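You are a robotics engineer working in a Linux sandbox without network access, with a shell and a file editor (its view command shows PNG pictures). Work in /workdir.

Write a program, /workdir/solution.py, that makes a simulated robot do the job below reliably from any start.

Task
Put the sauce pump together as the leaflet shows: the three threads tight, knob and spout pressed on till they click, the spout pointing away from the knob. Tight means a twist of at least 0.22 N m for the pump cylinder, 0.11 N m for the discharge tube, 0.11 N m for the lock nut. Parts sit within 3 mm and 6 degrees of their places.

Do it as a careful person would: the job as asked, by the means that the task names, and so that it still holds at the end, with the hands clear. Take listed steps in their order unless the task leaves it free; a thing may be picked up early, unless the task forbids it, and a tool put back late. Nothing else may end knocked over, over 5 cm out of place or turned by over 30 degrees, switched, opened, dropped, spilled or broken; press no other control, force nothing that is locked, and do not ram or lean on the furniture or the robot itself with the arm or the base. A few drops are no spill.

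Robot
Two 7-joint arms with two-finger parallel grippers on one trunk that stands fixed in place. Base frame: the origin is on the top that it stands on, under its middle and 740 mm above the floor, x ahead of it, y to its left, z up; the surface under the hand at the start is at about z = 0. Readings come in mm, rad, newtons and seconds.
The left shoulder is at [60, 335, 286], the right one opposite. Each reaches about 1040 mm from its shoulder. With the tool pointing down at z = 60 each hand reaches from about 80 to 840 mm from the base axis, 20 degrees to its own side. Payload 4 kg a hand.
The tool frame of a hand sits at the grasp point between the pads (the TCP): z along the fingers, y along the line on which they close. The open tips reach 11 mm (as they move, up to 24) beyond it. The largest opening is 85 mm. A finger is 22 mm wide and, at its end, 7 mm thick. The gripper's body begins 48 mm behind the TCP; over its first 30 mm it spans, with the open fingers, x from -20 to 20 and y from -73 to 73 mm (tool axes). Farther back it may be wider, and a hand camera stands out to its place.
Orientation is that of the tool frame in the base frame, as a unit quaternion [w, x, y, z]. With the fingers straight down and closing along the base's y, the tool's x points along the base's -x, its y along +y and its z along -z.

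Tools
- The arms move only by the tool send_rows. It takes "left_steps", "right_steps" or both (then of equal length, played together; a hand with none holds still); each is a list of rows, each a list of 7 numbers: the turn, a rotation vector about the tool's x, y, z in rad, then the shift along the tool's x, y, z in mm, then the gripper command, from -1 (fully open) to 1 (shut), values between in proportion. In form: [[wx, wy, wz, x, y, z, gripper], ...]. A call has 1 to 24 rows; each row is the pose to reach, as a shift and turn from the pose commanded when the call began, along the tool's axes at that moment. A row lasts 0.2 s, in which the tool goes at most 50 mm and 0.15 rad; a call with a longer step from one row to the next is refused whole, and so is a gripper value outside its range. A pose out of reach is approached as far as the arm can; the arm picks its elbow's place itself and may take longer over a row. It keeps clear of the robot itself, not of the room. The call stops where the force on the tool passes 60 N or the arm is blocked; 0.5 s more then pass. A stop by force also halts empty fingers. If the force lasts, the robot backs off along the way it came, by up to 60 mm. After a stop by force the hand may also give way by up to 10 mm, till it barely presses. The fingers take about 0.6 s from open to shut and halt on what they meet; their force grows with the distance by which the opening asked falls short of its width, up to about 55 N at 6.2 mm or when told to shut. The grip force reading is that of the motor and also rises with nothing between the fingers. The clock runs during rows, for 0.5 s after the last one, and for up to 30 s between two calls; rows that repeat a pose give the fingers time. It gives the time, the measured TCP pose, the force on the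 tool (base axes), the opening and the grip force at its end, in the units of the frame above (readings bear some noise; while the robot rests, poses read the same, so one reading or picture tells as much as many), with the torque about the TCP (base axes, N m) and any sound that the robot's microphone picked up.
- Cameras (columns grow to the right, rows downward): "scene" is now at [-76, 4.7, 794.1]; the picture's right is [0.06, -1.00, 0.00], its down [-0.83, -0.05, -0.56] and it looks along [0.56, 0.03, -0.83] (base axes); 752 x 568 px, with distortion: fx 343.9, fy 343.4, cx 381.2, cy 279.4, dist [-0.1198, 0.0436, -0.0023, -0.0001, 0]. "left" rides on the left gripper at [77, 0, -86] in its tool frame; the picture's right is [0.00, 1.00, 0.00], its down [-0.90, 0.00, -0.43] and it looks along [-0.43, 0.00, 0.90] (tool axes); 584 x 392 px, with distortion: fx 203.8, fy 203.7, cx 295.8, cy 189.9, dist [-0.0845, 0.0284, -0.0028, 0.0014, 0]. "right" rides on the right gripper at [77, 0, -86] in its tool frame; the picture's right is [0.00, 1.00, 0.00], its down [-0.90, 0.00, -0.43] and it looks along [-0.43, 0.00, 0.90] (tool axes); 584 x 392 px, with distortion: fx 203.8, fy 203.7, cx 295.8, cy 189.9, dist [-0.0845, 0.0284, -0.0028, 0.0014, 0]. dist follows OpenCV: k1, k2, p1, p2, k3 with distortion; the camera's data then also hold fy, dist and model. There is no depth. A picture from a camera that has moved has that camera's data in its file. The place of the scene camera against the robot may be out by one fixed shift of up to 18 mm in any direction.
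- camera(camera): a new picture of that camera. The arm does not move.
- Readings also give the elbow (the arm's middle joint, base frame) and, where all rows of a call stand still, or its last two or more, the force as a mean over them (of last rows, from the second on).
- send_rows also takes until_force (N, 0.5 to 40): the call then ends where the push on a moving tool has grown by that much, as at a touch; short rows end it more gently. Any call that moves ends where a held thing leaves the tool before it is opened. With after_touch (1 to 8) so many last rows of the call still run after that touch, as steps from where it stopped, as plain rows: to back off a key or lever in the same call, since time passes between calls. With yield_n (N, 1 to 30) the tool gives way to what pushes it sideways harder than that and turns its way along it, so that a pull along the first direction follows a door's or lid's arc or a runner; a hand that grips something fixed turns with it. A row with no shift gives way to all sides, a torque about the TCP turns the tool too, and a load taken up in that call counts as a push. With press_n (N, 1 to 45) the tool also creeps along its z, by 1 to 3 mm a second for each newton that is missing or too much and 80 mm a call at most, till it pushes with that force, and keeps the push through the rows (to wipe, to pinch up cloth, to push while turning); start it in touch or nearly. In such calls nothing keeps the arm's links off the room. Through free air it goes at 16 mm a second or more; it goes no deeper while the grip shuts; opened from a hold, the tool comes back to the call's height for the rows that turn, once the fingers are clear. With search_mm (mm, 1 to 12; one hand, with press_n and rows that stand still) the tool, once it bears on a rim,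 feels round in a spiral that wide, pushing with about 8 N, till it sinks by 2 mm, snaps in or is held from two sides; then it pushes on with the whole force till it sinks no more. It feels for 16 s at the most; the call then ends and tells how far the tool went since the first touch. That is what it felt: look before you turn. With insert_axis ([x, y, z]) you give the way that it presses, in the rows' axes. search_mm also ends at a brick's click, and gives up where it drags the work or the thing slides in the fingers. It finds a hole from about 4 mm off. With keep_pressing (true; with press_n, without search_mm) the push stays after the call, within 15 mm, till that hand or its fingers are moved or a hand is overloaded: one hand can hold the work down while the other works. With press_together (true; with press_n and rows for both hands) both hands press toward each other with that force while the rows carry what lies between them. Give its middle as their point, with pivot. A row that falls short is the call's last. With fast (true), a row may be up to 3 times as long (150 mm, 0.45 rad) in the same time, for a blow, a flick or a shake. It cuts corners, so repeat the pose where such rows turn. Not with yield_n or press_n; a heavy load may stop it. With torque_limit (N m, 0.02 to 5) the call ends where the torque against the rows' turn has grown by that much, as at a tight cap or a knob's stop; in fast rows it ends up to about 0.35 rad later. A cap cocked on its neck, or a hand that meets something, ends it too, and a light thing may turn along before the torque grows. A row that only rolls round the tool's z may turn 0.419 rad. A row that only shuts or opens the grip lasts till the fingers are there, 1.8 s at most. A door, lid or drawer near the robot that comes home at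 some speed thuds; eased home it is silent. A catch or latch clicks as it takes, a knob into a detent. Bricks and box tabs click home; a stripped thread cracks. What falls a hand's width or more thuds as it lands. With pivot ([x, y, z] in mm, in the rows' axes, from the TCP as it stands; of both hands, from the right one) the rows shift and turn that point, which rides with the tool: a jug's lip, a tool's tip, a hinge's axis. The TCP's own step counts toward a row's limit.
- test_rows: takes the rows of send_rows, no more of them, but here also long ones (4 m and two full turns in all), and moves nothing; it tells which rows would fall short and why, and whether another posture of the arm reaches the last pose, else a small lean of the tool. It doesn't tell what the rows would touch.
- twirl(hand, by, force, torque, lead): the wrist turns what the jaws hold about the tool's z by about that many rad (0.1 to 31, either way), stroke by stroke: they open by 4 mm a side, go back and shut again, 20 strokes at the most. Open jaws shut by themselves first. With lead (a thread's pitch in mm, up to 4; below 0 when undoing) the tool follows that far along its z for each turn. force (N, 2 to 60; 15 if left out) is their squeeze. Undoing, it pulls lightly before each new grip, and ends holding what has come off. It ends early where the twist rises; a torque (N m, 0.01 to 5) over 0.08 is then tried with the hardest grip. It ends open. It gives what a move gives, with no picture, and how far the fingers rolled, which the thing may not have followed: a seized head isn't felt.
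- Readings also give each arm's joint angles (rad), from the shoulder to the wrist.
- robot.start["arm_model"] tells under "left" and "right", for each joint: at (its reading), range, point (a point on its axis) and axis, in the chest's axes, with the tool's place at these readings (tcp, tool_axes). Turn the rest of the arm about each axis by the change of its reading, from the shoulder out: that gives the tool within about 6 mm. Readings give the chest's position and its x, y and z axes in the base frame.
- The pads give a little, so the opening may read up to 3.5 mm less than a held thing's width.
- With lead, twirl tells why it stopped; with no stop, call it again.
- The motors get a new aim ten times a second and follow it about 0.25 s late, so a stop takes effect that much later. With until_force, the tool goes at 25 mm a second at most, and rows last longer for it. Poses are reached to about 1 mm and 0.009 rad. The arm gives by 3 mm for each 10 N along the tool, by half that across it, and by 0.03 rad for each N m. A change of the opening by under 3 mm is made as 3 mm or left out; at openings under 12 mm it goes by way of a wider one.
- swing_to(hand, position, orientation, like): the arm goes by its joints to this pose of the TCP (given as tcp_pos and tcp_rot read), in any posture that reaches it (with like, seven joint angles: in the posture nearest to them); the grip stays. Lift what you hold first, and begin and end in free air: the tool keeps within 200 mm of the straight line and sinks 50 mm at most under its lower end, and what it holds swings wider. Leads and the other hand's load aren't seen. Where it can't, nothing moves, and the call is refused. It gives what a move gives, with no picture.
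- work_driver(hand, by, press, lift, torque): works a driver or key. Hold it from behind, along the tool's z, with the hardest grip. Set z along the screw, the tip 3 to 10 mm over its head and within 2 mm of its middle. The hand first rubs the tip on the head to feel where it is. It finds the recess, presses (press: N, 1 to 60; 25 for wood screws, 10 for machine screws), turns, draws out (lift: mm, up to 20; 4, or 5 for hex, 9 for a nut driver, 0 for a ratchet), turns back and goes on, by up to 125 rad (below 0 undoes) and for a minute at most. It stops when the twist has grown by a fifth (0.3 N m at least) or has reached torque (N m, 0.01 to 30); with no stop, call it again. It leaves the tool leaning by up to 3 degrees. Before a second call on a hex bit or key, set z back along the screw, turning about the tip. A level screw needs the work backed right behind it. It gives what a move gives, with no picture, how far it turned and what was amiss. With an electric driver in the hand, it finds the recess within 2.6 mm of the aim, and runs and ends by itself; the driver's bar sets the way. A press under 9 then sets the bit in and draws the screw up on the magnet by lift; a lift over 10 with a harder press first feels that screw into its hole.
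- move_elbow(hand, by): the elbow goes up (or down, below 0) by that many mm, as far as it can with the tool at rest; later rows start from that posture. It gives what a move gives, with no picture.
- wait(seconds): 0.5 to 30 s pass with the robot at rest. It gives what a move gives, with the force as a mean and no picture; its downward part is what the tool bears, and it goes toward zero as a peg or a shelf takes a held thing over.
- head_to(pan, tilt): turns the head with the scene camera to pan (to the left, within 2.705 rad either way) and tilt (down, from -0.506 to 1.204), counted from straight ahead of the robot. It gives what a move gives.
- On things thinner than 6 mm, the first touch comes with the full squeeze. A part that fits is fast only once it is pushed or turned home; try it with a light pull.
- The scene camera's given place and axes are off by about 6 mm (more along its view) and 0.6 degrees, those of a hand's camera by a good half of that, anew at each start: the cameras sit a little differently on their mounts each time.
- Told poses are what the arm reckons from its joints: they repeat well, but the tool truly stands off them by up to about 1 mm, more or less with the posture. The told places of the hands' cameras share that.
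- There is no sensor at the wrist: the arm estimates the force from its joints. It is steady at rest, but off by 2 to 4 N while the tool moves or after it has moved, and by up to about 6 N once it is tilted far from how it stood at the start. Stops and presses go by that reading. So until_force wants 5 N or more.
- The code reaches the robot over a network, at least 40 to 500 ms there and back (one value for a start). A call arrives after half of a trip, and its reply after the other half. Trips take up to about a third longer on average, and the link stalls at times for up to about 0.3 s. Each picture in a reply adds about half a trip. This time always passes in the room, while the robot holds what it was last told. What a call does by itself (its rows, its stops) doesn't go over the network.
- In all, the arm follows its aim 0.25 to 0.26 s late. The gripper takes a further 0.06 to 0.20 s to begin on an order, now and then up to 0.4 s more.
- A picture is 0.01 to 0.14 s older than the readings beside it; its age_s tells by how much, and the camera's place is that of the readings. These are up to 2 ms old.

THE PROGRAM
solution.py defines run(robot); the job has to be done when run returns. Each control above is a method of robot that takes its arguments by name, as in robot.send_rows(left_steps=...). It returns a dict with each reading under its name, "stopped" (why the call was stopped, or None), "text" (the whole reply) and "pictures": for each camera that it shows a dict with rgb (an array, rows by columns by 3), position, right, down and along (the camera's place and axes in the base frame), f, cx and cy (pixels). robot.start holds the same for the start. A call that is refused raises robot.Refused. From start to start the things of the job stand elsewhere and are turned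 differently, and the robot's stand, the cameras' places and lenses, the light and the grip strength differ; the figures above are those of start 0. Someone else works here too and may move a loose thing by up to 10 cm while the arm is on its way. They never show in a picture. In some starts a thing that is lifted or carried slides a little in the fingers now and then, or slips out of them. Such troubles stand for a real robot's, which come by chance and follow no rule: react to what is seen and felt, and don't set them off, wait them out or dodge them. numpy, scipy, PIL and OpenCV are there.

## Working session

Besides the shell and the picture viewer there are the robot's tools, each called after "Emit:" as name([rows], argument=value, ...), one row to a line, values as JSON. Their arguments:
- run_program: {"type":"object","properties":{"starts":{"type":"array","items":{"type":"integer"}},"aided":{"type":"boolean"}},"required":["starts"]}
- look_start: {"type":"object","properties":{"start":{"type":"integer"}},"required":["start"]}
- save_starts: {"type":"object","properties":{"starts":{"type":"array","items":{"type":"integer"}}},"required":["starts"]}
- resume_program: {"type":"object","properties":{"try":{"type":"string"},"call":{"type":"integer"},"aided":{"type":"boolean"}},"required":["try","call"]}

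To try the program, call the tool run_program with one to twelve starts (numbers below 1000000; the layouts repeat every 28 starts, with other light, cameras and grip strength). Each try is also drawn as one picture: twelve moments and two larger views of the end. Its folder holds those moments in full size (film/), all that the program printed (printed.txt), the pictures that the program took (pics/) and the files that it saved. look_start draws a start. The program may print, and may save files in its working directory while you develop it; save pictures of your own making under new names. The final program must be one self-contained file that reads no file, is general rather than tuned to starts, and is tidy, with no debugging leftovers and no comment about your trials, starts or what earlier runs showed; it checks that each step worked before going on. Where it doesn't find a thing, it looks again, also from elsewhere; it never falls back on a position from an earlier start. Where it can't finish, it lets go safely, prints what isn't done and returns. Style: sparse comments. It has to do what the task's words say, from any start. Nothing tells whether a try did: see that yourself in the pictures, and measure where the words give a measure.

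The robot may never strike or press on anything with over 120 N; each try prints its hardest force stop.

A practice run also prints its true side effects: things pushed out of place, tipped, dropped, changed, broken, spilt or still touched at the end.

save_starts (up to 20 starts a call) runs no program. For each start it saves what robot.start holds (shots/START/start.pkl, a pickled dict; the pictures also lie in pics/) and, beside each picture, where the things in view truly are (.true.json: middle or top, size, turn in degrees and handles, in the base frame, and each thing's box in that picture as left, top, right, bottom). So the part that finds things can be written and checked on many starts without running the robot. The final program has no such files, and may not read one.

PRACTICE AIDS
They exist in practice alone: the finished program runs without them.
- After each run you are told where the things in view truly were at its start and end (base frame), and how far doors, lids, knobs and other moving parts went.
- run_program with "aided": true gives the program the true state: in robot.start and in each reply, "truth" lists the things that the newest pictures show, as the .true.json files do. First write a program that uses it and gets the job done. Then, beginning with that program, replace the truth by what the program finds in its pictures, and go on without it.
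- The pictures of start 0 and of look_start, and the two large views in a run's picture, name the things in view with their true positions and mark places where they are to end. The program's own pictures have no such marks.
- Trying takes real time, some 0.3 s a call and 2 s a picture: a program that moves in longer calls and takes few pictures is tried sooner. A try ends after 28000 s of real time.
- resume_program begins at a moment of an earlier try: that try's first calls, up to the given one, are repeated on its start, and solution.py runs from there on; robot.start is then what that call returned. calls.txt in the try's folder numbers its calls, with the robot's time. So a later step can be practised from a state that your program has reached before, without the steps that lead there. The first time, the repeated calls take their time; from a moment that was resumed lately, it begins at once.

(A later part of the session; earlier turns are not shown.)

```bash
cd /workdir && cat src/a_base.py src/d_arm.py src/g_parts.py
```

```text
"""Assembles the sauce pump in the order of its leaflet. Units: mm, rad, N."""
import copy
import re
from functools import cached_property

import cv2
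import numpy as np
from scipy.spatial.transform import Rotation

HANDS = ("left", "right")
UP = np.array([0.0, 0.0, 1.0])
EX = np.array([1.0, 0.0, 0.0])
EY = np.array([0.0, 1.0, 0.0])


def unit(v):
    v = np.asarray(v, float)
    return v / np.maximum(np.linalg.norm(v, axis=-1, keepdims=True), 1e-12)


def norm(v):
    return float(np.linalg.norm(v))


def rot(vector):
    return Rotation.from_rotvec(vector).as_matrix()


def rotvec(matrix):
    return Rotation.from_matrix(matrix).as_rotvec()


def heading(angle):
    return np.array([np.cos(angle), np.sin(angle), 0.0])


def angle_between(a, b):
    return float(np.arccos(np.clip(unit(a) @ unit(b), -1, 1)))


def pose(position=(0, 0, 0), axes=None):
    T = np.eye(4)
    T[:3, 3] = position
    if axes is not None:
        T[:3, :3] = axes
    return T


def roll(angle):
    return pose(axes=rot(UP * angle))


def inverse(T):
    return pose(-T[:3, :3].T @ T[:3, 3], T[:3, :3].T)


def apply(T, points):
    return np.asarray(points, float) @ T[:3, :3].T + T[:3, 3]


def shifted(T, by):
    return pose(T[:3, 3] + by, T[:3, :3])


def axes_from(z, x=EX):
    """Right-handed axes with the given z, and x as near the given one as can be."""
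    z = unit(z)
    if abs(z @ unit(x)) > 0.999:
        x = np.roll(x, 1)
    y = unit(np.cross(z, x))
    return np.column_stack([np.cross(y, z), y, z])


def blend(A, B, share):
    turn = rotvec(A[:3, :3].T @ B[:3, :3])
    return pose(A[:3, 3] + share * (B[:3, 3] - A[:3, 3]), A[:3, :3] @ rot(share * turn))


def gap(A, B):
    return norm(A[:3, 3] - B[:3, 3]), norm(rotvec(A[:3, :3].T @ B[:3, :3]))
FULLY_OPEN = 85.0


class Trouble(Exception):
    """A step did not go as planned."""


class Missing(Trouble):
    """A part could not be found."""


class Reversed(Trouble):
    """The held part is upside down, which its looks did not tell."""


class Dropped(Exception):
    """The held part left the fingers."""


def steps_along(path, shift=45.0, turn=0.14):
    """Poses along a path, as few as the limits of a row allow. After a long leg the corner is repeated, lest it be cut."""
    steps, count = [], 0
    for a, b in zip(path, path[1:]):
        far, turned = gap(a, b)
        steps += [a] * (count > 1)
        count = int(np.ceil(max(far / shift, turned / turn, 1e-6)))
        steps += [blend(a, b, (k + 1) / count) for k in range(count)]
    return steps


class Arm:
    def __init__(self, rig, name):
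        start = rig.robot.start
        self.rig, self.robot, self.name = rig, rig.robot, name
        self.kin = Kinematics(start["arm_model"][name], pose(start["chest position"], np.array(start["chest axes"]).T))
        self.aim = self.T
        self.opening = FULLY_OPEN
        self.part, self.held, self.gripped, self.touched, self.trail = None, None, FULLY_OPEN, False, []
        self.mount = inverse(self.T) @ told_place(start["pictures"][name])
        self.correction = np.eye(4)

    def reading(self, key):
        return np.array(self.rig.state[f"{self.name}_{key}"], float)

    @property
    def T(self):
        return pose(self.reading("tcp_pos"), Rotation.from_quat(np.roll(self.reading("tcp_rot"), -1)).as_matrix())

    @property
    def q(self):
        return self.reading("joint angles")

    @property
    def width(self):
        return float(self.reading("grip_width"))

    @property
    def force(self):
        return self.reading("wrist_force")

    def command(self, tool, **arguments):
        reply = self.rig.state = getattr(self.robot, tool)(**arguments)
        self.rig.heard += sounds(reply)
        return reply

    def send(self, goals, **options):
        """Plays the goals as rows; tells why it stopped, if it did."""
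        grip = float(np.clip(1 - self.opening / 42.6, -1, 1))
        for first in range(0, len(goals), 24):
            steps = inverse(self.aim) @ np.array(goals[first:first + 24])
            rows = [[*map(float, rotvec(s[:3, :3])), *map(float, s[:3, 3]), grip] for s in steps]
            stopped = self.command("send_rows", **{f"{self.name}_steps": rows}, **options)["stopped"]
            last = self.aim @ steps[-1]
            self.aim = self.T if stopped or "press_n" in options else pose(last[:3, 3], axes_from(last[:3, 2], last[:3, 0]))
            if stopped and self.part and "left the tool" in stopped:
                raise Dropped(f"the {self.part.name} slipped from the fingers")
            if stopped:
                return stopped
        return None

    def move(self, *goals, shift=45.0, turn=0.14, **options):
        return self.send(steps_along([self.aim, *goals], shift, turn), **options)

    def grip(self, opening, rows=1):
        self.opening = opening
        return self.send([self.aim] * rows)

    def aimed_at(self, goal):
        """The pose to command so that the tool, lagging as it does now, comes to the goal."""
        return goal @ inverse(self.T) @ self.aim

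    def settle(self, goal, within=0.35, tries=3):
        for _ in range(tries):
            far, turned = gap(self.T, goal)
            if far < within and turned < 0.006:
                break
            self.move(self.aimed_at(blend(self.T, goal, 0.85)))

    def links(self, q):
        _, points, _ = self.kin.forward(q)
        shares = np.linspace(0, 1, 6)[:, None]
        centres = np.concatenate([points[:, None, a] + shares * (points[:, None, b] - points[:, None, a])
                                  for a, b in ((2, 3), (3, 5))], 1)
        return np.concatenate([centres, np.full(centres.shape[:2] + (1,), 60.0)], 2)

    def body(self):
        """The hand and what it holds, as spheres."""
        load = apply(self.held, self.part.skin) if self.part else np.zeros((0, 3))
        return np.vstack([hand_spheres(max(self.opening, self.width)), np.pad(load, ((0, 0), (0, 1)), constant_values=2.0)])

    def effort(self, goals, solids):
        """How awkward each goal is for the arm; infinite where it is out of reach."""
        costs = np.full(len(goals), np.inf)
        for flipped, (q, reached) in enumerate(self.kin.postures(goals) if len(goals) else ()):
            margin = np.maximum(self.kin.margin(q), 0.01)
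            bend = np.abs(q[:, 5]) + 1e-3
            fine = reached & (margin > 0.12) & (bend > 0.3) & (clearance(self.links(q), solids) > 15)
            cost = 2.0 * flipped + 0.12 * np.abs(q - self.q).max(axis=1) + 0.25 / margin + 0.25 / bend**2
            costs = np.minimum(costs, np.where(fine, cost, np.inf))
        return costs

    def track(self, path, q=None):
        """The joint angles that the controller will take along the path, and whether each pose is within reach."""
        q, taken = self.q if q is None else q, []
        for goal in path:
            q, reached = self.kin.solve(goal[None], q, 3)
            taken.append((q[0], reached[0]))
        return map(np.array, zip(*taken))

    def can_follow(self, path, solids, slack):
        """Whether the arm gets along the path, clear of its joints' ends, of a straight wrist and of the solids."""
        q, reached = self.track(path)
        return (reached.all() and self.kin.margin(q).min() > min(slack, self.kin.margin(self.q) - 0.06)
                and np.abs(q[:, 5]).min() > min(0.22, abs(self.q[5]) - 0.05)
                and clearance(self.links(q), solids).min() > min(8.0, clearance(self.links(self.q[None]), solids)[0] - 2))

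    def raised(self, T, height):
        """The pose lifted to a height, drawn in where the arm would be too short or the wrist too bent."""
        if height <= T[2, 3]:
            return T
        inward = unit((self.kin.points[1] - T[:3, 3]) * (1, 1, 0))
        poses = np.array([shifted(T, UP * (height - T[2, 3]) + back * inward) for back in range(0, 301, 20)])
        q = self.kin.seeds(poses)
        return poses[np.argmax((q[:, 3] > 0.6) & (np.abs(q[:, 5]) < 1.82))]

    def ways_up(self, T, height):
        """Ways from a pose up to a height: straight, or first back along the tool or aside."""
        yield [T, self.raised(T, height)]
        for out in [T @ pose((0, 0, -70))] + [shifted(T, 40 * heading(a) + 10 * UP) for a in np.arange(6) * np.pi / 3]:
            yield [T, out, self.raised(out, height)]

    def arrivals(self, way):
        """Postures at the way's end from which the arm can go back along it to a good posture at its start."""
        ends = [self.track(steps_along(way, 30.0, 0.12), q[0]) for q, reached in self.kin.postures(way[0][None]) if reached[0]]
        return [q[-1] for q, reached in ends if reached.all()]

    def routes(self, goal, clear):
        yield [self.T, goal]
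        floor = min(self.T[2, 3], goal[2, 3])
        for height in [floor + 40] + [h for h in (130, 190, 250, 320, 400) if h > floor + 60]:
            up, down = (next(filter(clear, self.ways_up(T, height)), None) for T in (self.T, goal))
            if up and down:
                yield up + down[::-1]
                here = self.kin.solve(up[-1][None], self.q)[0][0]
                for there in self.arrivals(down):
                    yield [*up, *self.kin.forward(np.linspace(here, there, 14)[1:-1])[0], *down[::-1]]

    def route(self, goal, solids, onward, margin, slack=0.08):
        body, ends = self.body(), np.array([self.T, goal])
        room = clearance(carried(body, ends), solids)

        def clear(way):
            path = np.array(steps_along(way, 12.0, 0.07))
            to_end = np.linalg.norm(path[:, None, :3, 3] - ends[:, :3, 3], axis=2)
            return (clearance(carried(body, path), solids) >= np.minimum(margin, (room - 1.5 + 0.1 * to_end).min(axis=1))).all()

        return next((way for way in self.routes(goal, clear)
                     if clear(way) and self.can_follow(steps_along(way + list(onward), 30.0, 0.12), solids, slack)), None)

    def lift_elbow(self, tolerated):
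        best, reached = self.kin.solve(self.T[None], self.q, 40, 0.5)
        rise = self.kin.forward(best)[1][0, 3, 2] - self.reading("elbow")[2]
        if reached[0] and rise > tolerated:
            self.command("move_elbow", hand=self.name, by=float(rise))
            self.aim = self.T

    def swing(self, goal, solids, branch):
        """Changes posture high above the work."""
        for height in (380, 450):
            a, b = self.raised(self.T, height), self.raised(goal, height)
            way, postures = self.route(a, solids, (), 10.0), self.arrivals([goal, b])[branch:]
            if way and postures:
                self.move(*way[1:])
                turn = np.roll(Rotation.from_matrix(b[:3, :3]).as_quat(), 1)
                try:
                    self.command("swing_to", hand=self.name, position=b[:3, 3].tolist(), orientation=turn.tolist(),
                                 like=postures[0].tolist())
                except self.robot.Refused:
                    continue
                self.aim = self.T
                return

    def back_out(self, solids):
        """Returns to a high pose that the arm has passed before."""
        for T in [T for T in reversed(self.trail) if T[2, 3] > self.T[2, 3] + 30][:6]:
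            way = self.route(T, solids, (), 6.0)
            if way:
                self.move(*way[1:])
                return

    def travel(self, goal, solids, onward=(), insist=True):
        """Goes to the goal clear of the solids, in a posture from which the onward poses can be reached too."""
        self.lift_elbow(45.0)
        remedies = [lambda: self.lift_elbow(4.0), lambda: self.swing(goal, solids, 0), lambda: self.back_out(solids),
                    lambda: self.swing(goal, solids, 1)]
        for remedy in remedies * insist + [None]:
            way = next(filter(None, (self.route(goal, solids, onward, *room) for room in ((14.0, 0.18), (14.0,), (3.0,)))), None)
            if way:
                self.aim, self.trail = self.T, (self.trail + way[:-1])[-30:]
                stopped = self.move(*way[1:])
                far, turned = gap(self.T, goal)
                if not stopped and far < 6 and turned < 0.05:
                    return
            if remedy:
                remedy()
        raise Trouble(f"the {self.name} arm found no way to {goal[:3, 3].round()}")

    def camera_pose(self, eye, towards, down):
        """The tool pose that puts the camera at `eye`, looking at a point."""
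        along = unit(towards - eye)
        return pose(eye, axes_from(along, np.cross(down, along))) @ inverse(self.mount)

    def picture(self):
        return View(self.robot.camera(camera=self.name)["pictures"][self.name], self)


def told_place(picture):
    return pose(picture["position"], axes_from(picture["along"], picture["right"]))


def sounds(reply):
    return [line for line in reply["text"].splitlines() if re.search(r"sound|heard|click|thud|crack", line)]
BOARD_TOP, BODY_TOP = 12.0, 26.0
BOARD_MIDDLE, BOARD_HALF = np.array([0.0, -45.0]), np.array([290.0, 140.0])
BIG_PORT, SMALL_PORT = -24.0, 38.0
SPINS = np.arange(16) * np.pi / 8
PEGS = [(250, -50, 3, 21), (125, -50, 5.2, 21), (210, 30, 5.2, 27), (150, 35, 9.2, 23), (-200, -120, 3, 21),
        (-195, -50, 4.6, 25), (0, -105, 6.5, 15), (-60, -105, 7.5, 15), (-240, 35, 20, 22), (-130, -105, 16, 25),
        (60, -105, 4, 25), (-258.3, -120, 4, 25), (-258.3, -55, 4, 25), (165, -135, 18, 20), (245, -135, 18, 20)]


def ring(bore, radius, height):
    return lathe((bore, 0), (radius, 0), (radius, height), (bore, height))


BOARD = block((*BOARD_MIDDLE, BOARD_TOP / 2), (*BOARD_HALF, BOARD_TOP / 2), 12)
BODY = (block((0, 0, 18.8), (56.1, 27.1, 6.8))
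        + lathe((15.3, BODY_TOP), (15.3, 38), (9.5, 38)).moved(pose((BIG_PORT, 0, 0)))
        + lathe((10.3, BODY_TOP), (10.3, 38), (8, 38)).moved(pose((SMALL_PORT, 0, 0))))
LEAFLET = (block((0, 0, 148.5), (210, 1.5, 148.5), 15).moved(pose((0, -95, 1), rot(-0.47 * EX)))
           + block((0, 0, 1), (210, 96, 1), 15))


def grasp(centre, width, depth, pitch=0.0, side=1, azimuth=0.0):
    """The tool in a part's frame: leaning by pitch from the part's top, the tips `depth` past the centre."""
    z = -np.cos(pitch) * UP - np.sin(pitch) * heading(azimuth)
    y = side * heading(azimuth + np.pi / 2)
    return pose(centre + z * (depth - finger_reach(width)), np.column_stack([np.cross(y, z), y, z]))


class Part:
    """A part of the pump. Its frame stands on the middle of its lower end, as it is mounted.

    grips: height, radius and tip depths of each place that the fingers can take; the first one serves to mount it.
    tilts: the angles of its axis at which it can rest. leans: those of the hand when it is mounted.
    usual: how well it matches a picture of itself. marked: which of its solids bear the colour.
    """

    def __init__(self, name, shape, colour, grips, tilts=(0,), leans=(0,), home=None, squeeze=7.0, layer="tones",
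                 usual=0.6, marked=slice(None)):
        self.name, self.shape, self.colour, self.grips = name, shape, colour, grips
        self.tilts, self.leans, self.home = np.radians(tilts), np.radians(leans), home and pose(home)
        self.squeeze, self.layer, self.usual, self.marked = squeeze, layer, usual, marked
        self.round, self.spins, self.T, self.seat = bool(grips), SPINS, None, None
        self.plain, self.sided = self.round and len(shape.solids) == 1 and not home, False
        self.skin = skin(shape.solids)
        self.middle = (self.skin.min(axis=0) + self.skin.max(axis=0)) / 2
        self.size = np.linalg.norm(self.skin - self.middle, axis=1).max()
        self.height = self.skin[:, 2].max()

    @cached_property
    def core(self):
        """Points just under its coloured surface."""
        sizes = [(s.T, s.half + s.margin) for s in self.shape.solids[self.marked]]
        return thinned(skin([Solid(T, np.maximum(half - 3, 0.45 * half)) for T, half in sizes]), 24)

    @property
    def centre(self):
        return apply(self.T, self.middle)

    def solids(self, T=None):
        return [s.moved(self.T if T is None else T) for s in self.shape.solids]

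    def grasps(self, mounting):
        """Each way to hold it: the tool's pose in its frame, the width held and a cost."""
        pitches = self.leans if mounting else np.radians(np.arange(0, 181, 15))
        return [(grasp(z * UP, 2 * radius, depth, pitch, side) @ pose(aside * EX), 2 * radius,
                 0.5 * k + 0.4 * j + 2.5 * (depth < 1.5) + 2.0 * pitch * mounting + 0.25 * abs(aside))
                for k, (z, radius, depths) in enumerate(self.grips[:1] if mounting else self.grips)
                for j, depth in enumerate(depths) for pitch in pitches for side in (1, -1)
                for aside in ((0, 6, -6) if self.size < 25 and (pitch or not mounting or len(self.tilts) == 1) else (0,))]

    def rests(self):
        return [rot(EY * tilt) for tilt in self.tilts]

    def layings(self):
        """Ways to put it down, the best first: rests and headings. A squat part rights itself from a lean."""
        if not self.round:
            return [(self.rests()[:2], SPINS[::2])]
        lean = 0.6 * np.arctan2(self.skin[self.skin[:, 2] < 1, 0].max(), self.middle[2])
        lying = [rest for rest in self.rests() if abs(rest[2, 2]) < 0.4]
        return ([(self.rests()[:1], [0.0])] + [([rot(EY * min(lean, 0.7))], SPINS[::2])] * int(lean > 0.45)
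                + [([rest], SPINS[::2]) for rest in lying[:1]])

    def end_over_end(self, T):
        return T @ pose(UP * self.height, rot(EX * np.pi))

    def same_poses(self, T):
        """The pose, and the opposite one if nothing is known to tell the ends apart."""
        return [T, self.end_over_end(T)] if self.plain and not self.sided and abs(T[2, 2]) < 0.9 else [T]


class Ball(Part):
    def __init__(self, name, radius, colour):
        super().__init__(name, ball(radius), colour, [(radius, radius, (4.0, 2.0))], leans=(0, 20, 40), squeeze=3.0)
        self.shape.solids = [Solid(pose(UP * radius), (0, 0), radius)]
        self.middle, self.size, self.height, self.plain = UP * radius, radius, 2 * radius, False
        self.skin = self.middle + radius * np.vstack([np.eye(3), -np.eye(3)])


class Seal(Part):
    """A soft ring: it buckles in any but the lightest grip, and holds best by its flats."""

    def __init__(self):
        super().__init__("seal", ring(16.8, 22.5, 5), "red", [(2.5, 22.5, (5.5, 1.3))], home=(-130, -105, 20), squeeze=1.9)
        self.home, self.spins = self.home @ roll(np.radians(15)), np.radians(np.arange(0, 360, 30))


class Plate(Part):
    def __init__(self):
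        shape = block((0, 0, 2.5), (60, 28, 2.5))
        for u, radius in ((BIG_PORT, 10.3), (SMALL_PORT, 7.1)):
            shape += hole((u, 0, 5), radius)
        super().__init__("bridge plate", shape, "black", [], home=(205, -135, 21))

    def grasps(self, mounting):
        return [(grasp(np.array([u, 0, 2.5]), 56, depth, pitch, side), 56.0, 0.1 * abs(u - 20) + 0.2 * (7 - depth) + 2 * abs(pitch))
                for u in (20, 30) for depth in (7, 1.5) for pitch in (0, 0.3, -0.3) for side in (1, -1)]


class Spout(Part):
    def __init__(self):
        shape = lathe((6.4, 0), (10.8, 0), (10.8, 15.3), (10.8, 20.2), (6.3, 24.3)) + pipe(
            [(0, 0, 24.3), (0, 0, 34.5), (2.3, 0, 39.8), (7.5, 0, 42), (45, 0, 42.6), (51.6, 0, 39.7), (62, 0, 24.8)], 5.9)
        super().__init__("spout", shape, "red", [])

    def grasps(self, mounting):
        ways = [(grasp(10 * UP, 21.6, depth, pitch, side, azimuth) @ pose(aside * EX), 21.6,
                 1.5 * abs(pitch - 0.8) + 0.1 * (9 - depth) + 0.15 * abs(aside))
                for depth in (9, 6, 4) for pitch in np.radians((30, 40, 50, 60, 70, 80, 90))
                for azimuth in (np.pi / 2, -np.pi / 2) for side in (1, -1) for aside in (0, 5, -5)]
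        if mounting:
            return ways
        return ways + [(pose((x, 0, 42.3), rot(EY * np.pi / 2)) @ grasp(np.zeros(3), 11.8, depth, pitch, side, azimuth + lean),
                        11.8, 0.5 + 0.03 * abs(x - 26) + 0.2 * (6 - depth) + abs(lean))
                       for x in (26, 18, 36) for depth in (6, 3, 1) for pitch in np.radians((65, 78, 90, 102, 115))
                       for side in (1, -1) for azimuth in (np.pi / 2, -np.pi / 2) for lean in (0, 0.25, -0.25)]

    def rests(self):
        return [rot(EX * np.radians(tilt)) for tilt in (102, -102, 80, -80)]


def thinned(items, count):
    return items[np.random.default_rng(0).permutation(len(items))[:count]]


def skin(solids):
    """Points spread over the outside of the solids."""
    points = []
    for s in solids:
        spans = [np.linspace(-h, h, 2 + int(h / 6)) for h in s.half]
        if len(spans) == 2:
            angles = np.linspace(0, 2 * np.pi, 4 * (2 + int(s.half[0] / 10)), endpoint=False)
            local = [s.half[0] * heading(a) + z * UP for a in angles for z in spans[1]]
        else:
            local = lattice(*spans, 0)[:, :3]
        points.append(apply(s.T, local))
    return np.vstack(points)


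def kit():
    """The parts in the leaflet's order."""
    cylinder = lathe((16.5, 0), (19.6, 0), (19.6, 2.4), (20.7, 2.4), (20.7, 15.4), (20.3, 15.4), (20.3, 84.6), (16.5, 84.6))
    tube = lathe((11.3, 0), (14.6, 0), (14.6, 17.5), (7.5, 24), (7.5, 74.5), (11.7, 74.5), (11.7, 90.5), (5.7, 90.5),
                 (5.7, 135), (3.7, 135))
    plunger = lathe((0, 0), (16.1, 0), (16.1, 14.5), (3.9, 14.5), (3.9, 167.3), (3.0, 168.5), (0, 168.5))
    bush = lathe((4.2, 0), (9.2, 0), (9.2, 5.2), (14, 5.2), (14, 15), (4.2, 15))
    knob = lathe((4.5, 0), (10.5, 0), (10.5, 12), (18.9, 15.2), (18.9, 24.3), (13.1, 31.2), (0, 31.2))
    collars = [Part(f"{which} collar", ring(4.4, 11.3, 10), "blue", [(5, 11.3, (4, 2))], (0, 90), (0, 15, 30),
                    home=(-258.3, v, 17), squeeze=4.0) for which, v in (("first", -55), ("second", -120))]
    return [
        Part("body", BODY, "steel", [], usual=0.5, marked=slice(1)),
        Ball("white ball", 8.0, "white"),
        Ball("blue ball", 6.5, "blue"),
        Seal(),
        Part("cylinder", cylinder, "steel", [(68, 20.3, (10, 14)), (50, 20.3, (12, 8))], (0, 90, 180)),
        Part("discharge tube", tube, "steel", [(82.5, 11.7, (7.5, 5)), (60, 7.5, (8, 5)), (112, 5.7, (7, 4))], (0, 92.3, 84),
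             usual=0.42),
        Part("plunger", plunger, "white", [(150, 3.9, (10,)), (60, 3.9, (7, 4)), (90, 3.9, (6, 3)), (30, 3.9, (7, 4)),
                                           (7.2, 16.1, (6, 3))], (0, 94.5), usual=0.4, marked=slice(1)),
        Plate(),
        Part("lock nut", ring(6.9, 13.6, 12), "brass", [(6, 13.6, (3.5, 2))], (0, 45, 90)),
        Part("guide bush", bush, "white", [(10.1, 14, (4, 2, 1))], (0, 45, 90, 135, 180), (25, 32), squeeze=4.0),
        *collars,
        Part("spring", ring(7, 9, 50), "wire", [(36, 9, (7, 4)), (25, 9, (7, 4)), (14, 9, (7, 4))], (0, 90), squeeze=3.0,
             layer="grain", usual=0.38),
        Part("washer", ring(4.6, 11.9, 5), "red", [(2.5, 11.9, (5, 1.3))], leans=(0, 15, 30), home=(60, -105, 21), squeeze=4.0),
        Part("knob", knob, "black", [(20, 18.9, (6, 4, 9)), (6, 10.5, (4,))], (0, 55, 70, 90, 180), usual=0.65),
        Spout()]
```

```bash
cd /workdir && cat src/i_bench.py exp/dev.py exp/x1.py exp/x5.py
```

```text
TABLE = Solid(pose((500, 0, -50)), (2000, 2000, 50))
POSTS = [Solid(pose((60, y, 150)), (60, 190)) for y in (-335, 335)] + [Solid(pose((-60, 0, 400)), (70, 50, 450))]
TOOL_DOWN = axes_from(-UP, -EX)
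PARKING = {"left": pose((300, 450, 350), TOOL_DOWN), "right": pose((420, -520, 380), TOOL_DOWN)}
SURVEY = {"right": [(-330, 60, 305, 0.0), (-340, -80, 305, -0.8), (-200, -100, 305, -1.6), (-130, 70, 305, -0.8)],
          "left": [(60, 40, 400, 3.1), (230, 70, 305, 3.1), (230, -120, 305, 2.3), (30, -150, 305, 1.6),
                   (40, 70, 305, 1.6), (-130, 0, 305, 2.3)]}
ALIKE = 0.55


class Bench:
    """The robot, and what it knows of the things before it."""

    def __init__(self, robot):
        self.robot, self.state, self.heard = robot, robot.start, []
        self.arms = {name: Arm(self, name) for name in HANDS}
        self.parts = {part.name: part for part in kit()}
        self.body = self.parts["body"]
        self.body.seat = np.eye(4)
        self.board, self.last, self.fixtures, self.mistaken, self.failures = None, None, [], [], {}
        self.moved, self.released, self.doubted, self.unsure = set(), set(), [], []

    def surfaces(self):
        return [TABLE, BOARD.solids[0].moved(self.board)]

    def things(self, *without):
        return self.fixtures + [solid for part in self.parts.values() if part.T is not None and part not in without
                                for solid in part.solids()]

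    def solids(self, *without):
        return self.surfaces() + self.things(*without)

    def loose(self):
        held = [arm.part for arm in self.arms.values()]
        return [part for part in self.parts.values() if part.seat is None and part not in held]

    def make_way(self, arm, solids=None):
        """Parks the other arm."""
        for other in self.arms.values():
            if other is not arm and gap(other.T, PARKING[other.name])[0] > 30:
                other.travel(PARKING[other.name], solids or self.solids())

    def unknown_room(self):
        """Where things may be, as long as they haven't been seen."""
        return [TABLE, *POSTS, Solid(self.board @ pose((0, -40, 90)), (420, 200, 85)),
                Solid(self.board @ pose((0, 330, 135)), (380, 115, 135))]

    def view_from_above(self, arm, place, roll, solids):
        """A picture from a place over the board, or from as near to it as the arm gets."""
        eye, down = apply(self.board, place), rot(UP * roll) @ -self.board[:3, 1]
        inward = unit((arm.kin.points[1] - eye) * (1, 1, 0))
        poses = np.array([arm.camera_pose(eye + back * inward, eye + back * inward - UP + 0.2 * d, d)
                          for back in range(0, 181, 30) for d in (rot(UP * turn) @ down for turn in (0, 0.8, -0.8))])
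        costs = arm.effort(poses, solids) + 0.2 * np.arange(len(poses))
        costs[clearance(carried(arm.body(), poses), solids) < 8] = np.inf
        for k in [k for k in np.argsort(costs) if np.isfinite(costs[k])][:3]:
            try:
                arm.travel(poses[k], solids)
                return [arm.picture()]
            except Trouble:
                continue
        return []

    def survey(self, solids, aside=0.0):
        views = []
        for name, places in SURVEY.items():
            arm = self.arms[name]
            self.make_way(arm, solids)
            arm.grip(FULLY_OPEN)
            for u, v, z, roll in places:
                views += self.view_from_above(arm, (u + aside, v + aside, z), roll, solids)
        return views

    def scene(self):
        return View(self.robot.camera(camera="scene")["pictures"]["scene"])

    def get_bearings(self):
        """Finds the board, the leaflet and the parts, and learns how the cameras sit on the hands."""
        for arm in self.arms.values():
            arm.move(shifted(arm.T, UP * max(1.0, 360 - arm.T[2, 3])))
        for arm in self.arms.values():
            arm.travel(PARKING[arm.name], [Solid(pose((500, 0, 0)), (2000, 2000, 280))])
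        overview = self.scene()
        self.board = find_board(overview)
        for tilt in (1.15, 0.8):
            if self.board is None:
                self.robot.head_to(pan=0.0, tilt=tilt)
                overview = self.scene()
                self.board = find_board(overview)
        if self.board is None:
            raise Trouble("the board is not to be seen")
        views = self.survey(self.unknown_room())
        homed = [part for part in self.parts.values() if part.home is not None]
        scenery = sum((part.shape.moved(part.home) for part in homed), BOARD + BODY)
        turned = self.board @ pose((*2 * BOARD_MIDDLE, 0), rot(UP * np.pi))
        self.board, _ = max((fit(scenery, T, views, freedom((16, 16, 0), (0, 0, 0.02))) for T in (self.board, turned)),
                            key=lambda f: f[1])
        self.board, support = adjust(scenery, self.board, views, 8.0)
        if support < 0.3:
            raise Trouble("the board does not look as it should")
        leaflet, support = find_leaflet(overview, self.board, views)
        stand = LEAFLET.solids + [Solid(pose((0, 40, 80)), (170, 55, 80))]
        self.body.T = self.board
        self.fixtures = POSTS + [
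            Solid(self.board @ pose((u, v, top / 2)), (radius, top / 2)) for u, v, radius, top in PEGS] + (
            [s.moved(leaflet, 0.5) for s in stand] if support > 0.2 else self.unknown_room()[-1:])
        self.search(views, (-540, -290), (480, 250))
        for arm in reversed(self.arms.values()):
            self.make_way(arm)
            views += self.study(arm, self.over_body(arm), self.board[:3, 3] + 30 * UP)
        self.board, _ = adjust(scenery, self.board, views, 3.0, self.things(self.body, *homed)[len(self.fixtures):])
        self.body.T = self.board

    def over_body(self, arm):
        poses = np.array([self.board @ pose(UP * z, rot(UP * turn) @ TOOL_DOWN)
                          for z in (100, 150, 220) for turn in np.arange(0, 6.2, np.pi / 4)])
        costs = arm.effort(poses, self.solids()) + poses[:, 2, 3] / 50
        costs[clearance(carried(arm.body(), poses), self.solids()) < 15] = np.inf
        return poses[np.argmin(costs)]

    def search(self, views, low, high):
        """Looks for all missing parts within a rectangle on the board's axes. Gives the finds that stayed doubtful."""
        if not views:
            return []
        for part in self.loose():
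            if part.T is None and part.home is not None:
                T, likeness = settle_on(part, self.board @ part.home, views, POSTS, 1.0, self.board)
                part.T = T if likeness > ALIKE else None
        missing = [part for part in self.loose() if part.T is None]
        known, doubts = self.things(), []
        maps = Search(views, self.board, known, low, high)
        finds = [(*settle_on(part, T, views, known, 3.5, self.board), part) for part in missing for T in maps.proposals(part, 4)]
        for *found, part in sorted(finds, key=lambda f: -f[1]):
            centre = apply(found[0], part.middle)
            if part.T is not None or found[1] < 0.24 or any(p is part and norm(c - centre) < 8 for p, c in self.mistaken):
                continue
            if found[1] < 0.6 and part.size < 25 and not self.occupied(part, found[0]):
                found = try_rests(part, found, views, known, self.board)
            T, likeness = polish(part, found, views, known, 8, self.board) if found[1] < 0.9 else found
            if not self.occupied(part, T):
                if likeness > ALIKE:
                    part.T = T
                elif not any(p is part and norm(c - centre) < 40 for p, c in doubts):
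                    doubts.append((part, centre))
        return doubts

    def occupied(self, part, T):
        points = apply(T, thinned(skin([Solid(s.T, 0.5 * s.half) for s in part.shape.solids]), 60))
        inside = [solid.distance(points) < 1 for solid in self.things(part)]
        return np.any(inside, axis=0).mean() > 0.15

    def search_around(self, views, point, reach=150):
        middle = apply(inverse(self.board), point)[:2]
        self.search(views, middle - reach, middle + reach)

    def look_around(self, point, height):
        arm = min(self.arms.values(), key=lambda a: norm(a.kin.points[1] - point))
        self.make_way(arm)
        arm.grip(FULLY_OPEN)
        u, v, _ = apply(inverse(self.board), point)
        views = [view for du, dv in ((-70, 0), (70, 0), (0, -70))
                 for view in self.view_from_above(arm, (u + du, min(v, 90) + dv, height), SURVEY[arm.name][1][3], self.solids())]
        self.search_around(views, point, 0.8 * height)

    def locate(self, part, near=None):
        """Makes sure that the part's place is known, looking again, closer and from elsewhere if need be."""
        if part.T is None and near is not None:
            self.look_around(near, 310)
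        for aside in (0.0, -50.0):
            if part.T is None:
                views = self.survey(self.solids(), aside)
                self.recheck(views)
                doubts = self.search(views, (-620, -330), (560, 330))
                self.mistaken = []
                for centre in [c for p, c in doubts if p is part][:2]:
                    if part.T is None:
                        self.look_around(centre, 210 + 0.6 * max(p.height for p in self.loose() if p.T is None))
        if part.T is None:
            raise Missing(f"the {part.name} is not to be found")

    def recheck(self, views, *without):
        """Forgets the places of loose parts that are plainly no longer there. Gives those places."""
        gone = []
        for part in self.loose():
            if part.T is not None and part not in without:
                others, points = self.things(part), apply(part.T, part.core)
                clear = [v for v in views if norm(v.eye - part.centre) < 380 and v.sees(points, others, 25).mean() > 0.8]
                if clear and settle_on(part, part.T, clear, others, 2.0, self.board)[1] < 0.4:
                    gone.append(part.centre)
                    part.T = None
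        return gone

    def study(self, arm, T, point, onward=(), aside=0 * EX):
        """Two pictures of a point: one with the tool turned about it, and one from near T."""
        solids, views = self.solids(), []
        for turns, beyond in (((1.57, -1.57, 1.1, -1.1, 0.6, -0.6), ()), ((0.0,), onward)):
            choices = [(turn, lift, share) for turn in turns for lift in (0, 25, 60, 110) for share in (1, 0)]
            poses = np.array([motion(np.r_[0, 0, lift, 0, 0, turn], point) @ T @ pose(aside * share)
                              for turn, lift, share in choices])
            costs = arm.effort(poses, solids) + [1.2 * abs(abs(turn) - 1.57) + lift / 50 - share for turn, lift, share in choices]
            room = clearance(carried(arm.body(), poses), solids)
            costs += np.where(room > min(8.0, room.max() - 1), 0, np.inf)
            eyes = (poses @ arm.mount)[:, :3, 3]
            costs += [3 * any(s.hides(point[None], eye, 0)[0] and s.distance(point) > 1 for s in solids) for eye in eyes]
            best = [k for k in np.argsort(costs) if np.isfinite(costs[k])]
            for k, insist in [(k, False) for k in best[:3]] + [(k, True) for k in best[:len(turns) == 1]]:
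                try:
                    arm.travel(poses[k], solids, beyond, insist)
                except Trouble:
                    continue
                views.append(arm.picture())
                break
        return views
import pickle,time,os,glob,json,traceback,functools,sys
np.set_printoptions(suppress=True,precision=2,linewidth=200)
LOG=open('log.txt','a',buffering=1)
CALLS=[0]; THUMBS=[]; BENCH=[None]
_p=print
def log(*a): _p(f"[{BENCH[0].state['clock']:.0f}s c{CALLS[0]}]",*a,file=LOG)
class Spy:
    def __init__(s,r): s.r=r; s.start=r.start; s.Refused=r.Refused
    def __getattr__(s,n):
        f=getattr(s.r,n)
        def g(**k):
            CALLS[0]+=1
            try: r=f(**k)
            except s.Refused as e: log('REFUSED',n,e); raise
            if n!='camera':
                extra=[l for l in r['text'].splitlines() if not re.match(r'(clock|left_|right_|chest|head|left joints|right joints)',l) and l.strip()]
                extra=[l for l in extra if 'as was asked' not in l and 'amount asked' not in l]
                if extra or n not in('send_rows','move_elbow'): log('  >',n,{a:b for a,b in k.items() if 'steps' not in a and a not in('position','orientation','like')},' | '.join(extra).replace('the commanded pose','').replace(' is now the measured one','')[:300].split('now lies')[0])
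            return r
        return g
def thumb(view,items,c,text,half=45,solids=()):
    x,y=np.clip(np.int32(view.project(np.array(c,float))),0,[583,391]); x0,y0=x-half,y-half; sc=240/(2*half)
    im=cv2.copyMakeBorder(view.rgb[...,::-1],300,300,300,300,0)[y0+300:y0+300+2*half,x0+300:x0+300+2*half]
    im=cv2.resize(im,(240,240),interpolation=cv2.INTER_CUBIC)
    for k,(shape,T) in enumerate(items):
        p,_,_=shape.edges(apply(inverse(T),view.eye)); p=apply(T,p)
        for uv in view.project(p[view.sees(p,solids)]) if len(p) else ():
            cv2.circle(im,tuple(np.int32(((uv-(x0,y0)+.5)*sc-.5)*8)),7,((0,255,0),(255,0,255),(255,255,0))[k%3],-1,cv2.LINE_AA,3)
    text=f'{len(THUMBS)} {text}'
    cv2.putText(im,text,(2,13),0,.45,(0,0,0),3); cv2.putText(im,text,(2,13),0,.45,(255,255,255),1)
    os.makedirs('th',exist_ok=True); cv2.imwrite(f'th/{len(THUMBS):03d}.jpg',im); THUMBS.append(text); return len(THUMBS)-1
def half_for(view,part,T): return int(np.clip(1.15*part.size*204/norm(view.eye-apply(T,part.middle))+12,35,150))
def inB(T,p=(0,0,0)): return apply(inverse(BENCH[0].board)@T,p).round(1)
def tilt(T): return round(float(np.degrees(np.arccos(np.clip(T[2,2],-1,1)))),1)
def after(cls,name):
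    def deco(h):
        f=getattr(cls,name)
        @functools.wraps(f)
        def g(s,*a,**k):
            t=time.process_time()
            try: r=f(s,*a,**k)
            except (Trouble,Dropped) as e: log('  !',name,e); raise
            h(s,r,time.process_time()-t,*a,**k); return r
        setattr(cls,name,g)
    return deco
@after(Bench,'search')
def _(s,r,t,views,*a): log(f'search {t:.1f}s',len(views),'views; missing',[p.name for p in s.loose() if p.T is None])
@after(Bench,'get_bearings')
def _(s,r,t):
    log(f'bearings {t:.1f}s',s.board[:3,3],[(a.correction[:3,3]) for a in s.arms.values()])
    log('  ',' | '.join(f'{p.name} {inB(p.T,p.middle).round().astype(int)} t{tilt(p.T):.0f}' for p in s.parts.values() if p.T is not None))
@after(Bench,'recheck')
def _(s,r,t,*a):
    if r: log('GONE',[apply(inverse(s.board),c).round() for c in r],[p.name for p in s.loose() if p.T is None])
@after(Handler,'next_move')
def _(s,r,t,part,seat):
    (arm,way,T,end),final=r; G=T@way[0]; E=end@way[0]
    log(f'plan {part.name} {t:.1f}s',arm.name,'final' if final else f'to {inB(end)} t{tilt(end)}','w',way[1],'pitch',round(180-tilt(way[0])),'tool tilt',round(180-tilt(G)),'->',round(180-tilt(E)),'from',inB(T,part.middle),'t',tilt(T))
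@after(Handler,'examine')
def _(s,r,t,part,views):
    k=[thumb(v,[(part.shape,part.T)],part.centre,part.name,half_for(v,part,part.T)) for v in views]
    log(f'examine {part.name} {t:.1f}s',r,inB(part.T,part.middle),'t',tilt(part.T),'like %.2f'%settle_on(part,part.T,views,s.things(part),1.,s.board)[1],'th',k)
@after(Handler,'take')
def _(s,r,t,arm,part,way):
    if r: log('taken',part.name,'width %.1f/%.1f now %.1f'%(arm.gripped,way[1],arm.width),'grip',s.state[arm.name+'_gripper_force'])
_mh=Handler.measure_held
def mh(s,arm,views,*a):
    h=arm.held; r=_mh(s,arm,views,*a); p=arm.part; v=views[-1].in_hand()
    k=thumb(v,[(p.shape,arm.held)],apply(arm.held,p.middle),'held '+p.name,half_for(v,p,arm.held))
    log('held',p.name,'%.2f'%r,'d',apply(arm.held,p.middle)-apply(h,p.middle),np.degrees(rotvec(arm.held[:3,:3]@h[:3,:3].T)).round(1),'end',arm.held[:3,3],'th',k); return r
Handler.measure_held=mh
import types
_m=sys.modules['solmod']=types.ModuleType('solmod')
for _c in (Arm,Part,Ball,Seal,Plate,Spout,Solid,Shape,Kinematics,View): _c.__module__='solmod'; setattr(_m,_c.__name__,_c)
def save(s,tag):
    d={k:v for k,v in s.__dict__.items() if k!='robot'}; r=s.robot; d['state']={k:v for k,v in s.state.items() if k!='pictures'}
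    for a in s.arms.values(): a.robot=a.rig=None
    pickle.dump((d,CALLS[0],s.state['clock']),open(f'ck_{CALLS[0]}.pkl','wb'))
    for a in s.arms.values(): a.robot,a.rig=r,s
    log('=== checkpoint',tag)
VIEWS=[]
_pic=Arm.picture
def pic(arm):
    v=_pic(arm); os.makedirs('vw',exist_ok=True); d={k:x for k,x in v.__dict__.items() if k not in('arm','rgb')}; d['png']=cv2.imencode('.png',v.rgb)[1]; d['hand']=arm.name
    pickle.dump(d,open(f'vw/{CALLS[0]}.pkl','wb')); return v
Arm.picture=pic
def begin(robot,cls):
    r=Spy(robot)
    if 'arm_model' in robot.start and robot.start['clock']==0:
        s=BENCH[0]=cls(r); return s,True
    st=os.getcwd().split('start')[-1]; C=[]
    for f in sorted(glob.glob(f'/workdir/runs/*_start{st}/ck_*.pkl'))[::-1][:60]:
        try: d,c,clock=pickle.load(open(f,'rb'))
        except Exception: continue
        C.append((abs(clock-robot.start['clock'])+sum(norm(np.subtract(d['state'][h+'_tcp_pos'],robot.start[h+'_tcp_pos'])) for h in HANDS),f))
    d,c,clock=pickle.load(open(min(C)[1],'rb')); print('checkpoint',min(C))
    s=BENCH[0]=cls.__new__(cls); s.released=set(); s.doubted=[]; s.unsure=[]; s.__dict__.update(d); s.moved=set(s.moved); s.robot=r; s.state=robot.start; CALLS[0]=c
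    for a in s.arms.values(): a.robot,a.rig=r,s; a.touched=False; a.kin.low[3]=0.2
    if isinstance(getattr(s,'last',None),str): s.last=s.arms[s.last]
    for p in kit():
        q=s.parts[p.name]; q.__class__=p.__class__; q.__dict__.update({k:v for k,v in p.__dict__.items() if k not in('T','seat') and not (k=='sided' and k in q.__dict__)})
    return s,False
def truth(s,cam,*names):
    T=s.robot.camera(camera=cam).get('truth') or []
    return [(t['name'][-8:],apply(inverse(s.board),t['centre']).round(1).tolist(),t['yaw'],t['tilt'],t['foot_top_z']) for t in T if t['name'] in names]
TW=[]; YAWS=[False]
_send=Arm.send
def send(arm,goals,**o):
    r=_send(arm,goals,**o)
    if 'press_n' in o and len(goals)==1: 
        x='%.0f'%(100*arm.reading('torque')[2])
        if AIDED[0] and YAWS[0]:
            T={t['name']:t['yaw'] for t in arm.robot.camera(camera=arm.name).get('truth') or []}; n=TN.get(arm.part.name,arm.part.name)
            x+=f":{T.get(n,'?')}/{T.get('pump body','?')}"
        TW.append(x)
    elif 'press_n' in o: log('   stroke',len(goals),'z %.1f'%arm.T[2,3],'F',arm.force.round(),'M %.2f'%arm.reading('torque')[2],'w',arm.width,'STOP' if r else '')
    return r
Arm.send=send
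TN={'white ball':'large valve ball','blue ball':'small valve ball','seal':'cylinder seal','cylinder':'pump cylinder','first collar':'gauging collar','second collar':'gauging collar','spring':'return spring','washer':'spring washer','knob':'pump knob','spout':'pump spout'}
AIDED=[False]
def tr(s,arm,*parts): return truth(s,arm.name,*[TN.get(n,n) for n in parts]) if AIDED[0] else ''
def st(s,arm,tag='',*more):
    log(tag,'tcp',inB(arm.T),'yaw %.1f t%.1f'%(np.degrees(np.arctan2(arm.T[1,0],arm.T[0,0])),180-tilt(arm.T)),'F',arm.force,'w',arm.width,*more)
@after(Assembler,'sight_pump')
def _(s,r,t,V):
    shape=s.pump(); top=apply(s.body.T,(0,0,max(q.seat[2,3]+q.height for q in s.mounted())*.7)); s.V=V
    log(f'pump {t:.1f}s sup {s.support:.2f} moved {r:.1f}',inB(s.body.T)[:2],np.degrees(rotvec((inverse(s.board)@s.body.T)[:3,:3]))[2].round(1),[thumb(v,[(shape,s.body.T)],top,'pump',90) for v in V])
@after(Assembler,'sight_mouth')
def _(s,r,t,V,u,mouth):
    v=V[-1]; near=s.pump().around(np.array([u,0,mouth]),30.); log('mouth off (tool)',v.tool[:3,:3].T@r,[thumb(v,[(near,shifted(s.body.T,r))],apply(s.body.T,(u,0,mouth)),'mouth',40)])
@after(Assembler,'probe')
def _(s,r,t,arm,entry,depth):
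    x=''
    if AIDED[0]:
        L=s.robot.camera(camera=arm.name).get('truth') or []; T={t['name']:t for t in L}; p=arm.part; n=TN.get(p.name,p.name)
        me=min([t for t in L if t['name']==n],key=lambda t:norm(np.array(t['centre'])-arm.T[:3,3]),default=None); end=apply(inverse(s.body.T),(arm.T@arm.held)[:3,3])
        tg='discharge tube' if p.name in('lock nut','spout') else 'plunger' if end[2]>112 and p.name!='plunger' else 'pump cylinder' if p.name=='plunger' else 'pump body'
        if me and tg in T:
            c=np.array(T[tg]['centre'],float)
            if tg=='pump body': c+=heading(np.radians(T[tg]['yaw']))*(BIG_PORT if end[0]<0 else SMALL_PORT)
            if p.name=='bridge plate': c+=s.body.T[:3,0]*24
            if p.name=='spout': c+=s.body.T[:3,0]*28.3
            lev=axes_from(UP,np.cross(entry[:3,1],UP)); e=lev.T@(np.array(me['centre'])-c); x=f"ERR {e[0]:.1f} {e[1]:.1f} tilt {me['tilt']} z {me['foot_top_z']} tgtilt {T[tg]['tilt']}"
    log(f'   probe {arm.part.name} sunk {r:.1f}/{depth:.1f} end',apply(inverse(s.body.T),(arm.T@arm.held)[:3,3]).round(1),'F',arm.force.round(),x)
@after(Assembler,'holds_fast')
def _(s,r,t,arm): log('   fast',r)
@after(Assembler,'push')
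def _(s,r,t,arm,lowest,limit): log('   push',*PU,'lowest %.1f'%lowest,'w',arm.width,'CLICK' if s.clicked() else 'no click',tr(s,arm,'knob','spout','pump body')); PU.clear()
PU=[]
_mv=Arm.move
def mv(arm,*g,**o):
    r=_mv(arm,*g,**o)
    if o.get('shift')==1.0: PU.append('%.1f:%.0f'%(arm.T[2,3],arm.force[2]))
    return r
Arm.move=mv
@after(Assembler,'insert')
def _(s,r,t,arm,*a): pass
@after(Assembler,'tighten')
def _(s,r,t,arm,n,enough,press): log('   tighten',r,'need %.2f'%enough,*TW,tr(s,arm,arm.part.name,'pump body','bridge plate')); TW.clear()
_ins=Assembler.inspect
def ins(s,part):
    ok,D=_ins(s,part); T=part.T@D; like=s.likeness
    log(f'inspect {part.name} like {like:.2f} d',D[:3,3].round(1),'rot',np.degrees(rotvec(D[:3,:3])).round(1),[thumb(v,[(part.shape,T)],apply(T,part.middle),'is '+part.name,half_for(v,part,T)) for v in s.V],ok); return ok,D
Assembler.inspect=ins
@after(Assembler,'carry_out')
def _(s,r,t,name,*a):
    log(tr(s,s.last,name,'pump body',*(['bridge plate','plunger'] if name in('lock nut','guide bush','spout') else []))); s.V=None; save(s,name)
_print=print
def print(*a,**k):
    _print(*a,**k)
    if not k and BENCH[0]: log('PRINT',*a)
@after(Assembler,'swivel')
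def _(s,r,t,part,turn): log('swivel',part.name,'%.1f'%np.degrees(turn),tr(s,s.last,'bridge plate','pump body','lock nut','discharge tube','spout'))
@after(Assembler,'true_plate')
def _(s,r,t,*a): log('true_plate hole',apply(s.parts['bridge plate'].seat,BIG_PORT*EX).round(1),tr(s,s.last,'bridge plate','pump body','lock nut','discharge tube','pump cylinder'))
def run(robot):
    s,fresh=begin(robot,Assembler); P=s.parts; AIDED[0]='truth' in s.robot.camera(camera='left')
    try:
        if fresh: s.get_bearings(); save(s,'bearings')
        for name,*step in s.steps():
            if P[name].seat is None: s.carry_out(name,*step)
        print('DONE',s.unsure)
    except Exception: log(traceback.format_exc()); print(traceback.format_exc()[-200:])
    if s.fixtures: s.stand_clear()
def run(robot):
    s,fresh=begin(robot,Assembler)
    try:
        p=s.parts['seal']; seat=s.body.T@pose((-24,0,31.5))
        (arm,way,p.T,end),final=s.next_move(p,seat); s.make_way(arm); arm.grip(70)
        tool=p.T@way[0]; V=s.study(arm,tool@pose((0,0,-50)),p.centre,[tool]); s.examine(p,V)
        c0=p.centre.copy(); F=lambda: s.state[arm.name+'_gripper_force']
        def seal():
            T=[t for t in s.robot.camera(camera=arm.name)['truth'] if t['name']=='cylinder seal']
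            if not T: T=[t for t in s.robot.camera(camera='scene')['truth'] if t['name']=='cylinder seal']
            return T[0]
        def rel(t): return f"{apply(inverse(arm.T),t['centre']).round(1)} t{t['tilt']} w{arm.width} f{F()}"
        def place(c,yaw,b,w=43.5,dy=0):
            tools=np.array([pose(c,rot(UP*np.radians(yaw+30*k)))@grasp(np.zeros(3),w,b)@pose((0,dy,0)) for k in range(12)])
            return tools[np.argmin([gap(tool,T)[1] for T in tools])]
        def trial(c,t,dyaw,b,ask,lift,adapt=True):
            T1=place(c,t['yaw']+15+dyaw,b); arm.grip(52); arm.aim=arm.T; arm.move(T1,shift=8); arm.settle(T1,.5,2); x=''
            for k in range(8):
                arm.grip(ask); x+=f' {ask:.1f}:{arm.width}/{F()}'
                if F()<1.0 or not adapt: break
                ask+=0.25+0.06*min(F(),8); arm.grip(52)
            arm.move(shifted(arm.aim,lift*UP),shift=9); t=seal(); x+=' | '+rel(t); up=t['centre'][2]>c[2]+2
            if up: arm.command('wait',seconds=8.); t=seal(); x+=' | '+rel(t); up=t['centre'][2]>c[2]+2
            log('T',dyaw,b,'OK  ' if up else 'lost',x)
            return t,up
        t=seal()
        for dyaw in (15,8,4,0,0):
            t,up=trial(c0,t,dyaw,9,43.3,10)
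            if dyaw==0 and up: break
            if up: arm.move(shifted(arm.aim,(c0-t['centre']+3*UP)*UP),shift=3)
            arm.grip(52); t=seal()
            if t['centre'][2]>24: log('not home',t); return
        spot=s.free_spots(p)[0][0]; spot=min([x for x,_ in s.free_spots(p)],key=lambda x:norm(x-c0))
        arm.move(shifted(arm.aim,30*UP),shifted(arm.aim,30*UP+(spot-c0)*(1,1,0)),shift=20); t=seal(); log('carried',rel(t))
        arm.move(shifted(arm.aim,UP*(15-arm.T[2,3]+21.7)),shift=8); arm.grip(56); arm.move(shifted(arm.aim,12*UP))
        def where():
            t=seal(); p.T=pose(np.array(t['centre'])-2.5*UP); v=arm.picture(); p.T=fit(p.shape,pose(np.r_[p.T[:2,3],12]),[v],freedom((1,1,0)))[0]; return t,p.centre,v
        for dyaw,ask,adapt in ((0,43.3,1),(0,43.0,1),(0,42.7,1),(8,43.3,1),(15,43.3,1),(0,42,0),(0,40,0),(0,36,0)):
            t,c,v=where()
            if t['tilt']>4 or t['centre'][2]>16: log('not flat',t); return
            t,up=trial(c,t,dyaw,1.3,ask,8,adapt); thumb(arm.picture(),[],t['centre'],f'{dyaw} {ask}',55)
            if up: arm.move(shifted(arm.aim,-6*UP),shift=3)
            arm.grip(56); arm.move(shifted(arm.aim,8*UP))
        for ask in (6,0):
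            t,c,v=where(); thumb(v,[],c,'loose',55)
            T1=place(c,t['yaw']+15,1.3,10,17); arm.grip(20); arm.move(shifted(T1,10*UP)); arm.move(T1,shift=4); arm.settle(T1,.5,2); arm.grip(ask); x=rel(seal())
            arm.move(shifted(arm.aim,15*UP),shift=8); t=seal(); x+=' | '+rel(t); thumb(arm.picture(),[],t['centre'],'wall',55); arm.command('wait',seconds=8.); log('wall',ask,x,'|',rel(seal()))
            arm.move(shifted(arm.aim,-13*UP),shift=8); arm.grip(20); arm.move(shifted(arm.aim,15*UP)); arm.grip(56)
    except Exception: log(traceback.format_exc()); print(traceback.format_exc()[-400:])
```

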